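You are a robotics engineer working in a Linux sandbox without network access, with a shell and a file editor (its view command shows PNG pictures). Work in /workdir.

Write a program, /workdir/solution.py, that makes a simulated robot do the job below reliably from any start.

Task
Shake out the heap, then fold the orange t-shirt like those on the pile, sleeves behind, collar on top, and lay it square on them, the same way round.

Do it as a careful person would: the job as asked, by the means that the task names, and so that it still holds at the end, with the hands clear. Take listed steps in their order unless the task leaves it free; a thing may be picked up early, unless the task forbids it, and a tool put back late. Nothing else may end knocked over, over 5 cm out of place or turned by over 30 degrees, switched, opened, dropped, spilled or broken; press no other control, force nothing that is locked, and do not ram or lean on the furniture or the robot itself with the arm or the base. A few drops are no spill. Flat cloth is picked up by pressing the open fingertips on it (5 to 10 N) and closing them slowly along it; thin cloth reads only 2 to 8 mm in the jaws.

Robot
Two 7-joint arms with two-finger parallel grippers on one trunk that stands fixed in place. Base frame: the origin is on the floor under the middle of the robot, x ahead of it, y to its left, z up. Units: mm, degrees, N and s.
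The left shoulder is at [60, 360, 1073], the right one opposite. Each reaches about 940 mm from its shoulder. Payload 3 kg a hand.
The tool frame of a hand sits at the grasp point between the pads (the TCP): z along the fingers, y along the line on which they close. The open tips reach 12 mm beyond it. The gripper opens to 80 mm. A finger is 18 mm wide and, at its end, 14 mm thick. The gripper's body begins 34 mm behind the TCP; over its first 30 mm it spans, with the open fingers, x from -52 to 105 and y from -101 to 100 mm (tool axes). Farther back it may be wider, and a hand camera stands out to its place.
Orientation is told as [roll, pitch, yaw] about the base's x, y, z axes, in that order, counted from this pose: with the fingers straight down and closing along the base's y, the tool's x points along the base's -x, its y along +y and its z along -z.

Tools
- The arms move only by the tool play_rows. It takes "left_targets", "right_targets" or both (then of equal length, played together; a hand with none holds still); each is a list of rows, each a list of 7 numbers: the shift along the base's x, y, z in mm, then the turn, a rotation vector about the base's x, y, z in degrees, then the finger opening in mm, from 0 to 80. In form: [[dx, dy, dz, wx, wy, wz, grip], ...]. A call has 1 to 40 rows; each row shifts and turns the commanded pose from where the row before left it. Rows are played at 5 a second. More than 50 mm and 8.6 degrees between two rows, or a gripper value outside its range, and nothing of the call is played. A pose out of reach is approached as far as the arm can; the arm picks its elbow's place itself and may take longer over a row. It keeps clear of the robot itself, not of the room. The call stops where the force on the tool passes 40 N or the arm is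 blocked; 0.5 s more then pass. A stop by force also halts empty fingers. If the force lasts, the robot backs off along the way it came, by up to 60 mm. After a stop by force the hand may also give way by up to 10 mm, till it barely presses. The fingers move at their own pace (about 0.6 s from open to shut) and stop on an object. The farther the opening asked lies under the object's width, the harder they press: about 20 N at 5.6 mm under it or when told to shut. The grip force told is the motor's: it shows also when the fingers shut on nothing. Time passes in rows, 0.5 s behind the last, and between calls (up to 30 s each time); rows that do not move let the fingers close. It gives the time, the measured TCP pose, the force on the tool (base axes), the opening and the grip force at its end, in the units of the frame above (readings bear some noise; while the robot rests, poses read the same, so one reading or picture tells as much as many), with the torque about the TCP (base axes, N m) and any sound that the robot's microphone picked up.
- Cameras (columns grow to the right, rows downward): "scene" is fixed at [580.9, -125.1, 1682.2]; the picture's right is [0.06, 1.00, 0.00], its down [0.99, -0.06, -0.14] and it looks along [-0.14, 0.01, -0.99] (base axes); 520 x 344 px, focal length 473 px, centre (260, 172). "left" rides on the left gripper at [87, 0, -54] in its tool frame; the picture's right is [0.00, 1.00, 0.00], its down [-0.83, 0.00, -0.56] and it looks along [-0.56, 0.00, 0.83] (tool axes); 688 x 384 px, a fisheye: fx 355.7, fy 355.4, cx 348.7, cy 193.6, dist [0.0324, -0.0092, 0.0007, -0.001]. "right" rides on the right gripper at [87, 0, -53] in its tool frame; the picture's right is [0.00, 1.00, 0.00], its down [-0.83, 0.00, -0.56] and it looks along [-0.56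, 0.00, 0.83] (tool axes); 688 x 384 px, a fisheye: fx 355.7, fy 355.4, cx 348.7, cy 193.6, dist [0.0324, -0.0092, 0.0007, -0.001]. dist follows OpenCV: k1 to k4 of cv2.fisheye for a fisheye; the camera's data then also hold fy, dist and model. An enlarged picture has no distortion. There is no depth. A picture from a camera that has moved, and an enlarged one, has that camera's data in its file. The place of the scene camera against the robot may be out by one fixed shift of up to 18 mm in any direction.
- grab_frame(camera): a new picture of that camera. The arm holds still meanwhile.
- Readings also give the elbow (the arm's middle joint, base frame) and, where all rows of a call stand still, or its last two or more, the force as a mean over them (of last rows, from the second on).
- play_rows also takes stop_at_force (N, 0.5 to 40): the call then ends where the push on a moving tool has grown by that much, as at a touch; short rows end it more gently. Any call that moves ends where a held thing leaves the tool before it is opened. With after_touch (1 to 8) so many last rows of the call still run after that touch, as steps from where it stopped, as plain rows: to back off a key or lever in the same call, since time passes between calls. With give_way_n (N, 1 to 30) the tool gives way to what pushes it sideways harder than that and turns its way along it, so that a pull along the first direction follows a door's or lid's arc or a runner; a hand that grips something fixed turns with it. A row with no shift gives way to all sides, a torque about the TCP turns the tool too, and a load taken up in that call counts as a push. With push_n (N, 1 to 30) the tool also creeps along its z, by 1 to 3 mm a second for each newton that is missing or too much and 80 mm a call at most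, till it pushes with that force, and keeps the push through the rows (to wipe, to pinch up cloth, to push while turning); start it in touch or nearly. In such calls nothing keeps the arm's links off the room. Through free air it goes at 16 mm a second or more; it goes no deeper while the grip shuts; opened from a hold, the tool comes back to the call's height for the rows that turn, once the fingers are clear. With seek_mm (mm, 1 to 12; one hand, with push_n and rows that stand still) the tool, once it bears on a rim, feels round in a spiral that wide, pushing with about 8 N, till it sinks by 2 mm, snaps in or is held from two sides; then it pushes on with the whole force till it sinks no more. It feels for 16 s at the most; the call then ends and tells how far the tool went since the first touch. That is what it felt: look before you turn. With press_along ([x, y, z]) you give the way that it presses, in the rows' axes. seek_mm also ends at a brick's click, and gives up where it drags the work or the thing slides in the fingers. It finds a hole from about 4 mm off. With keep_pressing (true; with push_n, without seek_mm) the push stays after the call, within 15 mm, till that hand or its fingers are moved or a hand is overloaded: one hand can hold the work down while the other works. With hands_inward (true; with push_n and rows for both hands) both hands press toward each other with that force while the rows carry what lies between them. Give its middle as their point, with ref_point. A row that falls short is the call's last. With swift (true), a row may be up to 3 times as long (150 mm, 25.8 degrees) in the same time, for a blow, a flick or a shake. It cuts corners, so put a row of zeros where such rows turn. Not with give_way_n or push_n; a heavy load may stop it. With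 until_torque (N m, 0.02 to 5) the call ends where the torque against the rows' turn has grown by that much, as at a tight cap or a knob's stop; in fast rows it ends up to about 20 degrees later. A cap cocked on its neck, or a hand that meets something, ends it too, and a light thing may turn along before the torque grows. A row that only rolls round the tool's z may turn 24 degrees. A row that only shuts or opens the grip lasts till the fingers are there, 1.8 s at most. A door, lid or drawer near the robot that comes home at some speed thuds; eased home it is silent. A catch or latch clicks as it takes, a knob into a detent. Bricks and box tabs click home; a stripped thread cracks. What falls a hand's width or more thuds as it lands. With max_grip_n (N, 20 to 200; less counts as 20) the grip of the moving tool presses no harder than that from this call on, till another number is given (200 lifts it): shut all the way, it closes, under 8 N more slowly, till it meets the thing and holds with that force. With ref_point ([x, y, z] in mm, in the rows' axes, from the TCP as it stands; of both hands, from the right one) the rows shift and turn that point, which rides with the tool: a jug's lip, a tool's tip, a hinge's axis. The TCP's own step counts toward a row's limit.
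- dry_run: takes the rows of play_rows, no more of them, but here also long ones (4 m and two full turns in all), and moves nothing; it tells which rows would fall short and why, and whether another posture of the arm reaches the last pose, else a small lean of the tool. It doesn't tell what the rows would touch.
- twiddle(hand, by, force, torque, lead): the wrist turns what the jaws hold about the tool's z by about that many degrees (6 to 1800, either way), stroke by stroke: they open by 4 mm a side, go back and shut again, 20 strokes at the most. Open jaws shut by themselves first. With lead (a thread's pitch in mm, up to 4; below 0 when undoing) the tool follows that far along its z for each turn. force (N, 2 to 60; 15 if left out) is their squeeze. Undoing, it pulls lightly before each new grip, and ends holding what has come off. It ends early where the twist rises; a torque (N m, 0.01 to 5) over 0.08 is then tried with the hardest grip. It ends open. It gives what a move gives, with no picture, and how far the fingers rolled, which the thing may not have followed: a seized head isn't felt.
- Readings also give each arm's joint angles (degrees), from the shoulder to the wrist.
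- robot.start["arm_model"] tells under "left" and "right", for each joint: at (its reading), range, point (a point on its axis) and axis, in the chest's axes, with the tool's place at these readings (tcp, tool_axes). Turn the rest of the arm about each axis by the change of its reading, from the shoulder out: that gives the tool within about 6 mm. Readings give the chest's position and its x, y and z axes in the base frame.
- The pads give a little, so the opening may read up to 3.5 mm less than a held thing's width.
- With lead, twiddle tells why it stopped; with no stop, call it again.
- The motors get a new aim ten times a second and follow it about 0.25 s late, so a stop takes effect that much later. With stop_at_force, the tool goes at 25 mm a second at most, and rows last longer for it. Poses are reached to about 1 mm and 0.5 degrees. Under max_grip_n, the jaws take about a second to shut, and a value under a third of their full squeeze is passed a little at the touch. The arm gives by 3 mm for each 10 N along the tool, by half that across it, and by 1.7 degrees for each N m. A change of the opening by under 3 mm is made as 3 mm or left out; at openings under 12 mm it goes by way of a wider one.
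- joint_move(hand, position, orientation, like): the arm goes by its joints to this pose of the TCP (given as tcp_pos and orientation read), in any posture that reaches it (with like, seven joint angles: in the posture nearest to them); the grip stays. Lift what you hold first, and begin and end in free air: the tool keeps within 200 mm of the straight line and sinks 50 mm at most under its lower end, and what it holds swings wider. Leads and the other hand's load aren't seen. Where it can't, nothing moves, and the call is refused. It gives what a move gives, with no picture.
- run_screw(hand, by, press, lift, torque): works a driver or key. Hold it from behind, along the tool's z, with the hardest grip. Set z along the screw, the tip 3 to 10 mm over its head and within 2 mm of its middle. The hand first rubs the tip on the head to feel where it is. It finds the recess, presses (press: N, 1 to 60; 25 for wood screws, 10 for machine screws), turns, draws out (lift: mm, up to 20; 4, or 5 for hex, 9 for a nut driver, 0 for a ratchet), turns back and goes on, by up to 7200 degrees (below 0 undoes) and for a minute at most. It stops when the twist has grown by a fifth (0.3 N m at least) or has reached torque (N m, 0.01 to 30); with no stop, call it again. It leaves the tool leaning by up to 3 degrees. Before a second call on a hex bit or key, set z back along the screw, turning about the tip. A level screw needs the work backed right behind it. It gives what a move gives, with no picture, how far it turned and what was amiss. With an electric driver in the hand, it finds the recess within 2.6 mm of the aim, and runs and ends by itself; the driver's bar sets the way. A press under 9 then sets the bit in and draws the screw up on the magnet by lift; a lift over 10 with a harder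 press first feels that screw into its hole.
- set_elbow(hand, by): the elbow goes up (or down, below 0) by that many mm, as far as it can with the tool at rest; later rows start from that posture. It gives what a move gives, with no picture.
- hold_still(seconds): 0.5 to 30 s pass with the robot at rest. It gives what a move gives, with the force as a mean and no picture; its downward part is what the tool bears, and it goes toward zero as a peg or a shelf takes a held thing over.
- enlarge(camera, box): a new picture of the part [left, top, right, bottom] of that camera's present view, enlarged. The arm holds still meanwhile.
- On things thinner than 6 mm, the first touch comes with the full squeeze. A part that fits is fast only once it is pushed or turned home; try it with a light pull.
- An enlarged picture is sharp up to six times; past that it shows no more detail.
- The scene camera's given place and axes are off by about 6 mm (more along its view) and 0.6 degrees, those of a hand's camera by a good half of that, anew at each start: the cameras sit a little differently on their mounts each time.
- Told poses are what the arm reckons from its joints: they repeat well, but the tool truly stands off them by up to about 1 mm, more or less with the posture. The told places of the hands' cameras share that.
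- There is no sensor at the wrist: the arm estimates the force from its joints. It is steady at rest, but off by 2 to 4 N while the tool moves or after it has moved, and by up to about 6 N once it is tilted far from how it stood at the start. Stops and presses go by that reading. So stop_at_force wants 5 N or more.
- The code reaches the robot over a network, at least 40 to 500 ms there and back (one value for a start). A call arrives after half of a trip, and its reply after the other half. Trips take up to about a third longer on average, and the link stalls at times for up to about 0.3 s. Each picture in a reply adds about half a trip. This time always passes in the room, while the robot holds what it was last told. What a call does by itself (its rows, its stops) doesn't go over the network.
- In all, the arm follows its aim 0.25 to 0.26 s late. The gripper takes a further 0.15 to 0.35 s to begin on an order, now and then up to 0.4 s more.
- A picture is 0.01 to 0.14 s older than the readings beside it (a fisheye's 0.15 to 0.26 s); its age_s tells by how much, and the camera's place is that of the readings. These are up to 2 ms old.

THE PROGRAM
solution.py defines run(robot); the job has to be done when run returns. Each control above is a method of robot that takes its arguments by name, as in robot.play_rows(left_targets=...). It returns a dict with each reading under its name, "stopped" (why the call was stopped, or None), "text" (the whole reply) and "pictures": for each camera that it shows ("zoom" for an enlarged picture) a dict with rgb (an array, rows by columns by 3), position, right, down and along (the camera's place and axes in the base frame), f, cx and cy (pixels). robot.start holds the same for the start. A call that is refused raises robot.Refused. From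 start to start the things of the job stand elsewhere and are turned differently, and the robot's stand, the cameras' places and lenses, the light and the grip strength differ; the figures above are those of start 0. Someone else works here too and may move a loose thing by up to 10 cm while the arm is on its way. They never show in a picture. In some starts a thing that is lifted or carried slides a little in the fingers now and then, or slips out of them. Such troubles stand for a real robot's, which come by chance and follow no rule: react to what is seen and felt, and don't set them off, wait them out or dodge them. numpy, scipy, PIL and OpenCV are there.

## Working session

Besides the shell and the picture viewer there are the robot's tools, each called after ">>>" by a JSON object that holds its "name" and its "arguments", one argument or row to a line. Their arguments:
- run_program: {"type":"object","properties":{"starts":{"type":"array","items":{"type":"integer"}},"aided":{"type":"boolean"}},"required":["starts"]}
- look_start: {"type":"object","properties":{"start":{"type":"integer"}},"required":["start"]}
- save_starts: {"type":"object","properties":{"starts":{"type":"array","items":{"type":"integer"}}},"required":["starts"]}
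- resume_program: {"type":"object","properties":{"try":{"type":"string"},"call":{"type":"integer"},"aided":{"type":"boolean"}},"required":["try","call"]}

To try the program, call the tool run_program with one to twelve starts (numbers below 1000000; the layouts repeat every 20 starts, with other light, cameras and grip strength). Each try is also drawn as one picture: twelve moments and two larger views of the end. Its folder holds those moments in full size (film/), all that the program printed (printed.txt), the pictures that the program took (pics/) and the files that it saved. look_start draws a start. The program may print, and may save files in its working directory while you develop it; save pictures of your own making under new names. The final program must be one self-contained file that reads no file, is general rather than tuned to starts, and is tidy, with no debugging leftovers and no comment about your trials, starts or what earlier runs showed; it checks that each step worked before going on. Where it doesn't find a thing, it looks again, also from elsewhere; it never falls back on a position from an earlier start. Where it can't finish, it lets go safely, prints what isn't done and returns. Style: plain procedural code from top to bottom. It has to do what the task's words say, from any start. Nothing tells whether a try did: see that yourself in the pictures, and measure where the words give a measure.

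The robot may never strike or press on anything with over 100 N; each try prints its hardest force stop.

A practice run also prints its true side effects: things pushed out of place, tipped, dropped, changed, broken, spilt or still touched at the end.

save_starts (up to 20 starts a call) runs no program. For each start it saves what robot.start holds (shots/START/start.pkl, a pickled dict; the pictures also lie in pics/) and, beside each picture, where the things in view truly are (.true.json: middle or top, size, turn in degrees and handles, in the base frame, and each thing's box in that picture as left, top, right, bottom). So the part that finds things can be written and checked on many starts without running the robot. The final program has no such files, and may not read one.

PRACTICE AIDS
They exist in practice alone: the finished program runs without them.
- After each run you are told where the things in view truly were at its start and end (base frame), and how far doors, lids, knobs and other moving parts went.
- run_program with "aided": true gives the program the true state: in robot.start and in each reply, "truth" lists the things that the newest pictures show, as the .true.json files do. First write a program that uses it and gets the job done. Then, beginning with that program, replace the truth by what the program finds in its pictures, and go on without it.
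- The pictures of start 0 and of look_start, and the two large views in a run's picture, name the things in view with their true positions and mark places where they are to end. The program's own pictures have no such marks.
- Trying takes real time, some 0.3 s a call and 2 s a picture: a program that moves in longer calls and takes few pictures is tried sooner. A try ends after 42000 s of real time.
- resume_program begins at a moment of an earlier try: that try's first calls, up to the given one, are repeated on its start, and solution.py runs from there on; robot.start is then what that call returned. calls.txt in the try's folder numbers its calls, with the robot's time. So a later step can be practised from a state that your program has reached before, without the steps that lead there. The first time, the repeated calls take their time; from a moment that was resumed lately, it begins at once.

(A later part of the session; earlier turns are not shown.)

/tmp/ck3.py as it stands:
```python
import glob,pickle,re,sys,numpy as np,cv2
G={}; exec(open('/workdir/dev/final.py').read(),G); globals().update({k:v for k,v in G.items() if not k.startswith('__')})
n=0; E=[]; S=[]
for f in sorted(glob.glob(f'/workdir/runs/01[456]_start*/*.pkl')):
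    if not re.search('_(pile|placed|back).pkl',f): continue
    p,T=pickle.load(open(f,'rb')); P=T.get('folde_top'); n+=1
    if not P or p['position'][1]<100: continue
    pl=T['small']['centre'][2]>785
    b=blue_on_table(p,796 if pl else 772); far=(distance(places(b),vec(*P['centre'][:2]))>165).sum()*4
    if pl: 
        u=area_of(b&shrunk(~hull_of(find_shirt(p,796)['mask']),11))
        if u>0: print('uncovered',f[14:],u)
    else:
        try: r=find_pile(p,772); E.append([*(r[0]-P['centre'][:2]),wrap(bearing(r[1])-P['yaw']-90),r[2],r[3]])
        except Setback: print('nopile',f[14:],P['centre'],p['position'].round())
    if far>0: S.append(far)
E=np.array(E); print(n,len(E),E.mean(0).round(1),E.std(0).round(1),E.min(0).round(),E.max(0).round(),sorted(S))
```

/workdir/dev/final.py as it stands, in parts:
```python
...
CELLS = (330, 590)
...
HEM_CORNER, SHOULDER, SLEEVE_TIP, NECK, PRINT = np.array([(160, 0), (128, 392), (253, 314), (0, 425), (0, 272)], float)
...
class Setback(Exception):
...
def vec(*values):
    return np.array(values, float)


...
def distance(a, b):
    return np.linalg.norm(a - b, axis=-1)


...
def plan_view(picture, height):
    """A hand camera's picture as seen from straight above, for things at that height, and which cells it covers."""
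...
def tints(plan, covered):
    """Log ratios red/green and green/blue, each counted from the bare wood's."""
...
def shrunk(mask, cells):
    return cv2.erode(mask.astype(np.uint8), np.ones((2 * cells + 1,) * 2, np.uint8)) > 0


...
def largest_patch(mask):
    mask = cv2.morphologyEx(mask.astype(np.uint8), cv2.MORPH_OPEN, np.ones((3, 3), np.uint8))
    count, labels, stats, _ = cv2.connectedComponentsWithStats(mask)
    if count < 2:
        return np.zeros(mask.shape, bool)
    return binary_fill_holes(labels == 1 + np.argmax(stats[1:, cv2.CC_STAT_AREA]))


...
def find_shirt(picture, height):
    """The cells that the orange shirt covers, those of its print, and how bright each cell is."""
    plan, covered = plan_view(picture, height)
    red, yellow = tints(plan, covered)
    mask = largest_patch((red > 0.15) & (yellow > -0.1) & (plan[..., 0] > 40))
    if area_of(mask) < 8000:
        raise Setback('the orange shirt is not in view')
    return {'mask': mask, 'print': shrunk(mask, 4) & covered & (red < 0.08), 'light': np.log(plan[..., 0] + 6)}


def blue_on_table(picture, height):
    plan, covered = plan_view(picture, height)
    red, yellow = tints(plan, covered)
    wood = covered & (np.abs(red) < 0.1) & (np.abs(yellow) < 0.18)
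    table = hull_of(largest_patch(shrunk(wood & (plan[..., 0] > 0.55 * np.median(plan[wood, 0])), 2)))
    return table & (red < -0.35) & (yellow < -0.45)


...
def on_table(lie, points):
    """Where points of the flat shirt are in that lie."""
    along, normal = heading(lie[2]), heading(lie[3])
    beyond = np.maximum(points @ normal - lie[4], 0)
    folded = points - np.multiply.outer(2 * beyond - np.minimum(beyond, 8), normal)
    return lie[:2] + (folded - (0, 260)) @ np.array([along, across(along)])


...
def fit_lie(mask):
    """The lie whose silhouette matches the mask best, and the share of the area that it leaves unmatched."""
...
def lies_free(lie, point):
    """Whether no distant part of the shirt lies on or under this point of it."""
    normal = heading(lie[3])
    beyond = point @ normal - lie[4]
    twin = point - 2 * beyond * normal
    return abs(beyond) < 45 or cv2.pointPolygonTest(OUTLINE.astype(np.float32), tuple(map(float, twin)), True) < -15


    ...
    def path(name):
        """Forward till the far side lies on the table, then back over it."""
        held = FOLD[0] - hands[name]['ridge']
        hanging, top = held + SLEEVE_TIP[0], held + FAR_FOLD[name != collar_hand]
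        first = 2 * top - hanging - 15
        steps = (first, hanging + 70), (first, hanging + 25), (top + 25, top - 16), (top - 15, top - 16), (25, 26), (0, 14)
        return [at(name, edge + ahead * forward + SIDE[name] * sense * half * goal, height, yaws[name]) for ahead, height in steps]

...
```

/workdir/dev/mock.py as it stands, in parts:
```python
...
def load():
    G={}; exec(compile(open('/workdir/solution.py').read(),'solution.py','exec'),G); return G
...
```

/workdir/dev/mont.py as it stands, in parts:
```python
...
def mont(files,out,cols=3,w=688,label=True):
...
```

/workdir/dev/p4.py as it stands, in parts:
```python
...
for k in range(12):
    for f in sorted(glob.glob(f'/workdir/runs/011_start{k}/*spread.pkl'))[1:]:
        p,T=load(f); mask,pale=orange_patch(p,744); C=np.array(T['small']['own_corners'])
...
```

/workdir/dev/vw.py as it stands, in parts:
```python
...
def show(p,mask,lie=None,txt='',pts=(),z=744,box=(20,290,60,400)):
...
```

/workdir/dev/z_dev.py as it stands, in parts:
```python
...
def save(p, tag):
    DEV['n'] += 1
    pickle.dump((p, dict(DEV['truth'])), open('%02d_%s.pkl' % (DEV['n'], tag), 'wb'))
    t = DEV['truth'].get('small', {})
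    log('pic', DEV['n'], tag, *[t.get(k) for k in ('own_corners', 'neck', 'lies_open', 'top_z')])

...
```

View /tmp/m1.png

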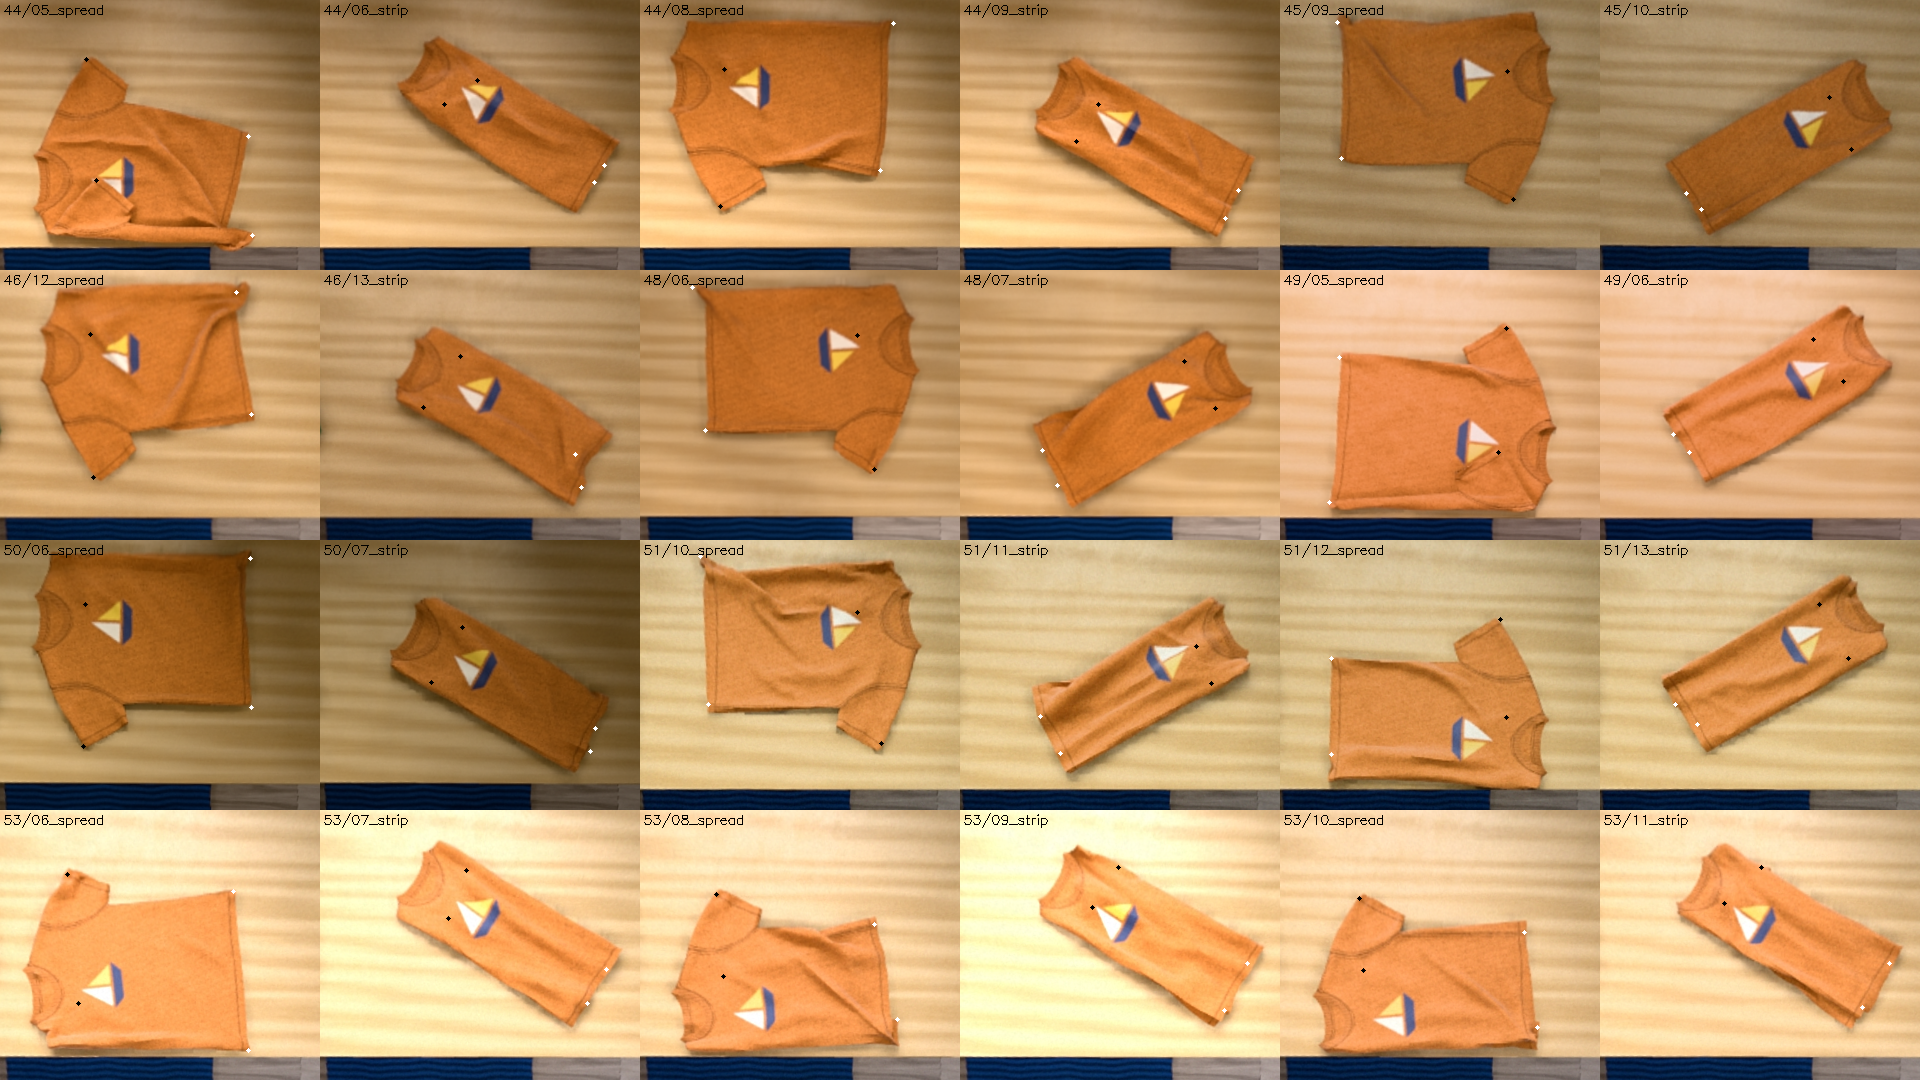

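View /tmp/m.png

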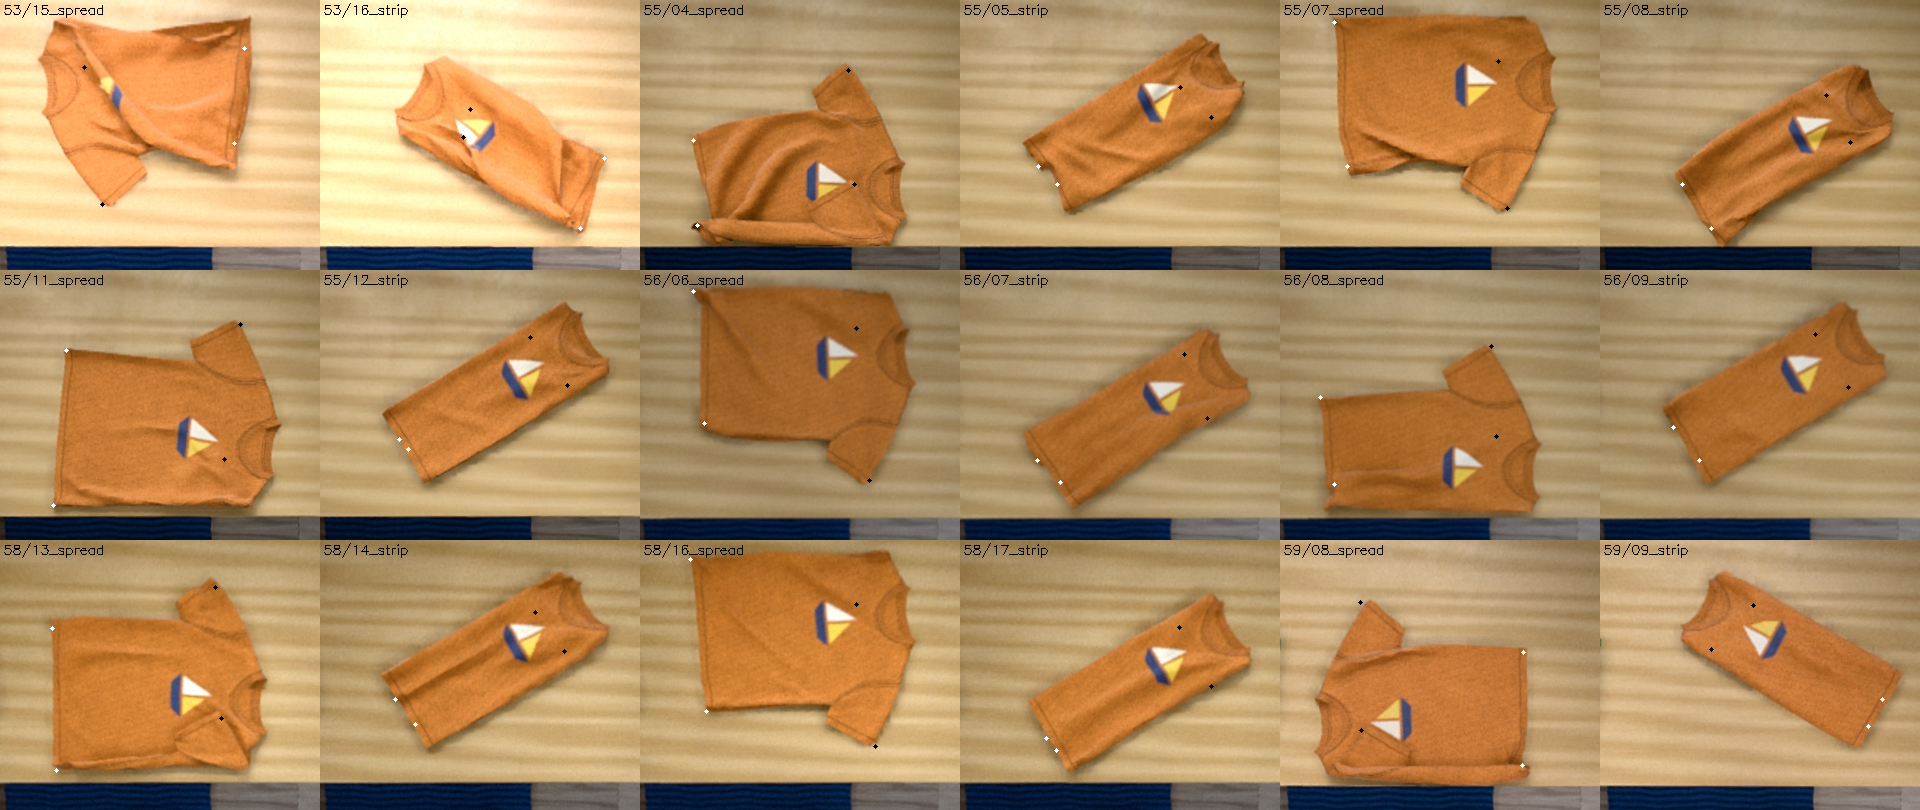

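```bash
cd /workdir; cat > /tmp/sg.py <<'E'
import glob,pickle,re,sys,numpy as np,cv2
sys.path.insert(0,'/workdir/dev'); from mont import mont
G={}; exec(open('/workdir/dev/final.py').read(),G); globals().update({k:v for k,v in G.items() if not k.startswith('__')})
T=[]
for n in sys.argv[1:]:
    f=glob.glob('/workdir/runs/%s*.pkl'%n)[0]
    p,t=pickle.load(open(f,'rb')); plan,cov=plan_view(p,750); red,yellow=tints(plan,cov); s=find_shirt(p,750)
    im=plan.astype(np.uint8)[...,::-1].copy()
    for m,c in ((s['mask'],(0,160,0)),(s['print'],(255,0,0))): cv2.drawContours(im,cv2.findContours(m.astype(np.uint8),cv2.RETR_LIST,cv2.CHAIN_APPROX_NONE)[0],-1,c,1)
    g=lambda a:cv2.applyColorMap(np.clip(128+a*250,0,255).astype(np.uint8),cv2.COLORMAP_JET)
    T+=[x[10:280,60:380][::-1,::-1].copy() for x in (im,g(red),g(yellow))]
    ring=shrunk(~s['mask'],8)&~shrunk(~s['mask'],25)&(np.indices(CELLS)[0]>45); ins=shrunk(s['mask'],3)&~s['print']
    print(n,'shirt',np.median(plan[ins],0).round(),'wood',np.median(plan[ring],0).round(),'red',np.percentile(red[ins],[3,50]).round(2),np.percentile(red[ring],[50,99]).round(2),'yel',np.percentile(yellow[ins],[3,50]).round(2),np.percentile(yellow[ring],[50,99]).round(2))
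mont(T,'/tmp/m.png',6,320)
E
python3 /tmp/sg.py 017_start53/09 017_start53/11 017_start53/16 017_start49/06 017_start50/07 017_start44/09 016_start29/12 017_start51/11
```

```text
017_start53/09 shirt [254. 174.  94.] wood [254. 248. 187.] red [0.1  0.21] [-0.12  0.1 ] yel [0.13 0.3 ] [-0.02  0.13]
017_start53/11 shirt [247. 152.  82.] wood [253. 217. 164.] red [0.2 0.3] [-0.01  0.04] yel [0.15 0.31] [-0.01  0.08]
017_start53/16 shirt [253. 159.  83.] wood [254. 235. 178.] red [0.14 0.29] [-0.08  0.04] yel [0.14 0.33] [-0.02  0.06]
017_start49/06 shirt [227. 131.  68.] wood [231. 183. 139.] red [0.24 0.3 ] [-0.01  0.03] yel [0.16 0.33] [-0.02  0.07]
017_start50/07 shirt [134.  76.  19.] wood [141. 115.  72.] red [0.27 0.33] [-0.    0.08] yel [0.4  0.74] [-0.03  0.27]
017_start44/09 shirt [204. 115.  44.] wood [199. 158. 110.] red [0.25 0.31] [-0.01  0.03] yel [0.25 0.5 ] [-0.03  0.1 ]
016_start29/12 shirt [230. 136.  53.] wood [239. 195. 126.] red [0.18 0.31] [-0.    0.04] yel [0.17 0.47] [-0.    0.11]
017_start51/11 shirt [210. 132.  61.] wood [222. 192. 138.] red [0.23 0.31] [-0.    0.03] yel [0.12 0.39] [-0.01  0.08]
```

View /tmp/m.png

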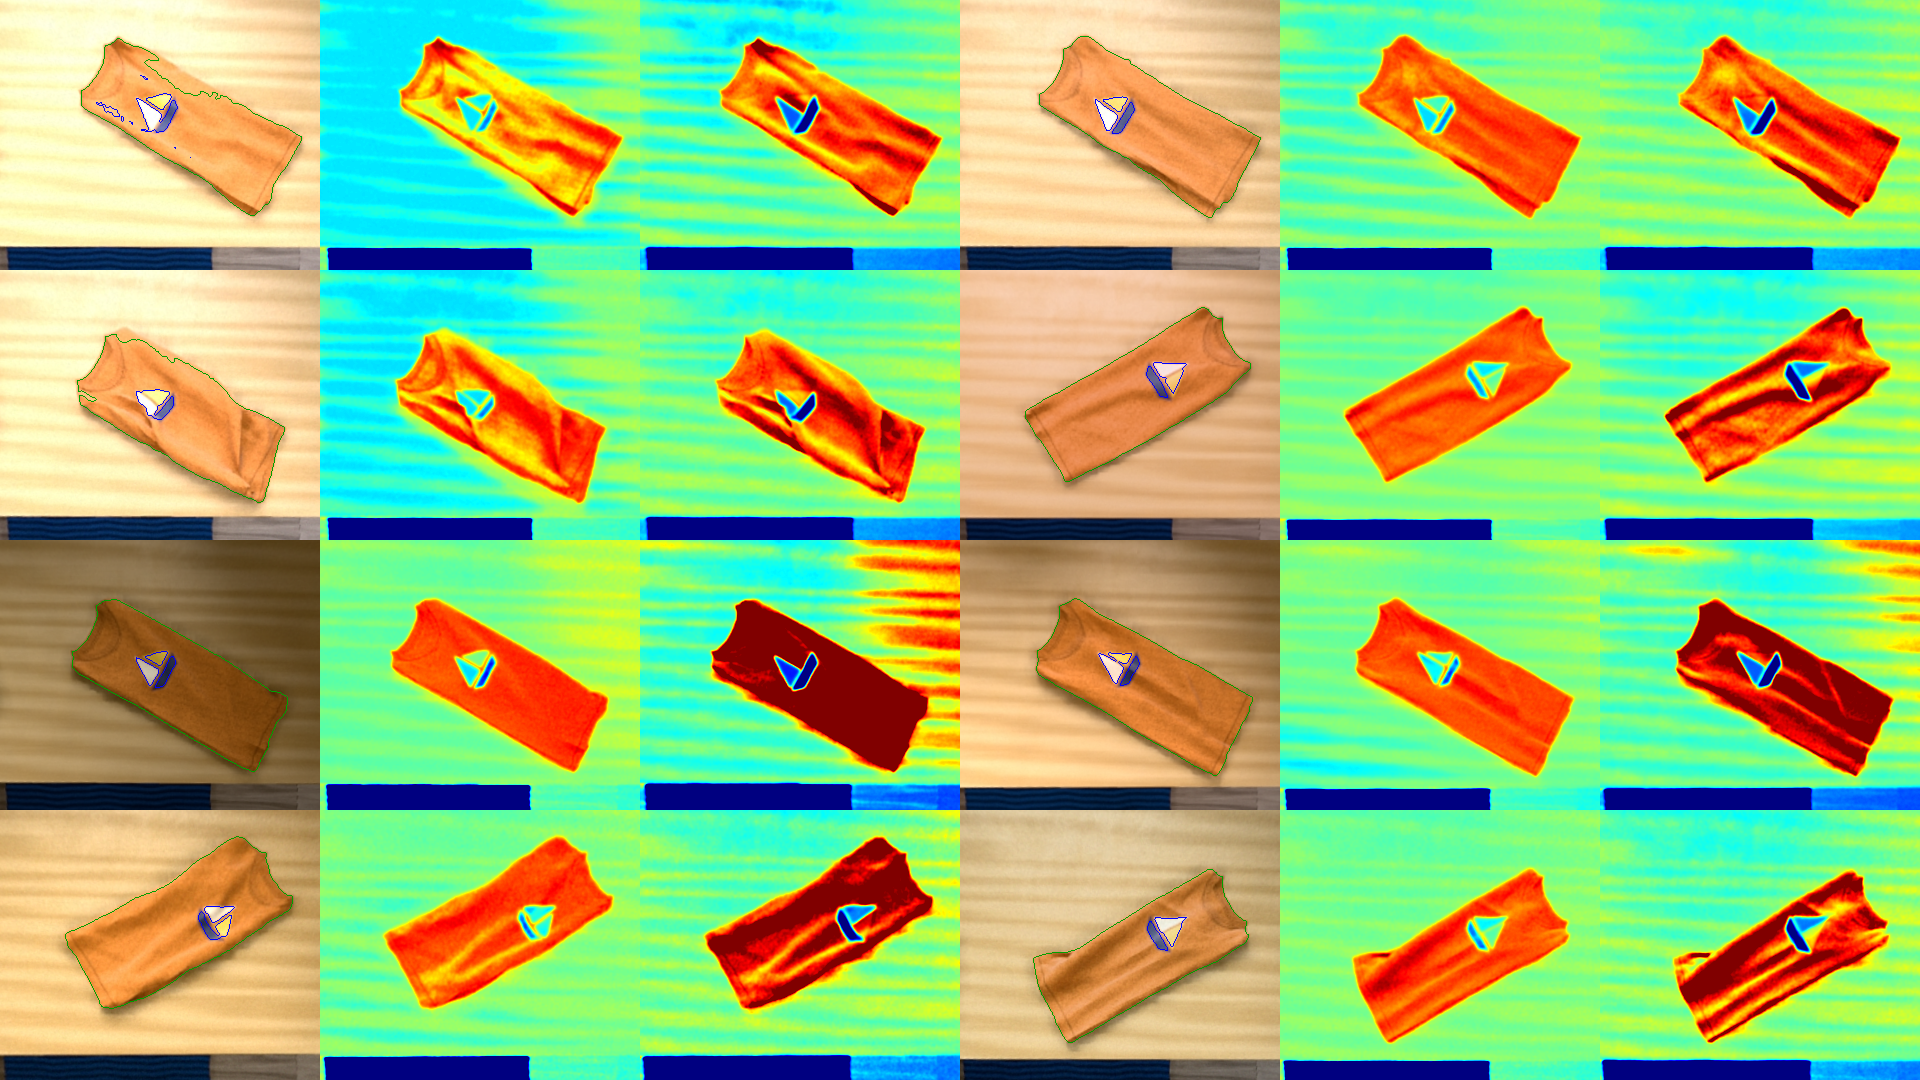

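```bash
cd /workdir; python3 - <<'E'
p='dev/final.py'; s=open(p).read()
def rep(a,b,n=1):
    global s
    assert s.count(a)==n,(s.count(a),a)
    s=s.replace(a,b)
rep("""    red, yellow = tints(plan, covered)
    mask = largest_patch((red > 0.15)""","""    red, yellow = tints(plan, covered)
    red = red + 0.12 * ((plan[..., 0] > 247) & (yellow > 0.1))  # overexposed cloth shows by its lack of blue
    mask = largest_patch((red > 0.15)""")
rep("wood = covered & (np.abs(red) < 0.1) & (np.abs(yellow) < 0.18)","wood = covered & (red > -0.2) & (red < 0.1) & (np.abs(yellow) < 0.18)")
open(p,'w').write(s)
E
sed -i 's/01\[456\]_start/01[4567]_start/' /tmp/ck3.py; python3 /tmp/ck3.py; python3 /tmp/sg.py 017_start53/09 017_start53/16 017_start53/07 017_start53/10 >/dev/null; cp /tmp/m.png /tmp/m1.png
cat > /tmp/rj.py <<'E'
import glob,pickle,re,sys,numpy as np,cv2
sys.path.insert(0,'/workdir/dev'); import vw; from mont import mont
G={}; exec(open('/workdir/dev/final.py').read(),G); globals().update({k:v for k,v in G.items() if not k.startswith('__')})
T=[]
for d in sorted(glob.glob('/workdir/runs/01[3567]_start*')):
    F=sorted(glob.glob(d+'/*.pkl'))
    for a,f,b in zip(F,F[1:],F[2:]):
        if not(a.endswith('heap.pkl') and f.endswith('spread.pkl')): continue
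        p,t=pickle.load(open(f,'rb'))[:2]; s=find_shirt(p,746); 
        if not b.endswith('heap.pkl'): continue
        lie,mis=fit_lie(s['mask'])
        if mis>0.24: continue
        r=[(int(lies_free(lie,vec(145*k,15))),int(lies_free(lie,vec(128*k,368))),int(distance(on_table(lie,HEM_CORNER*(k,1)),on_table(lie,SHOULDER*(k,1))))) for k in (1,-1)]
        n=f[14:-11].replace('_start','/'); print(n,'%.2f'%mis,lie[3:].round(),r)
        T.append(vw.show(p,None,lie,n,t['small']['own_corners'],box=(10,280,60,380)))
mont(T,'/tmp/m.png',6,320)
E
python3 /tmp/rj.py
```

```text
uncovered 015_start13/38_back.pkl 4.0
uncovered 016_start22/15_back.pkl 29640.0
uncovered 017_start45/14_placed.pkl 32.0
uncovered 017_start45/16_back.pkl 4.0
153 92 [ -2.8  -0.3   0.6 215.  179.1] [3.3 3.7 0.6 2.1 2. ] [ -9.  -7.  -1. 211. 175.] [  4.  10.   2. 220. 185.] [np.int64(4), np.int64(4), np.int64(8), np.int64(12), np.int64(16), np.int64(28), np.int64(32), np.int64(40), np.int64(40), np.int64(48), np.int64(52), np.int64(88), np.int64(220)]
016/25/26 0.06 [ 89. 307.] [(1, 0, 228), (1, 0, 236)]
016/27/04 0.07 [152. 118.] [(1, 0, 393), (1, 0, 393)]
016/33/04 0.14 [ 218. -134.] [(1, 1, 389), (0, 1, 378)]
016/34/26 0.14 [149. 127.] [(1, 0, 393), (1, 0, 393)]
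017/44/23 0.05 [ 93. 315.] [(1, 0, 262), (1, 0, 235)]
017/46/07 0.08 [ 233. -140.] [(1, 0, 336), (0, 1, 244)]
017/59/05 0.14 [ 305. -162.] [(0, 0, 257), (1, 0, 303)]
```

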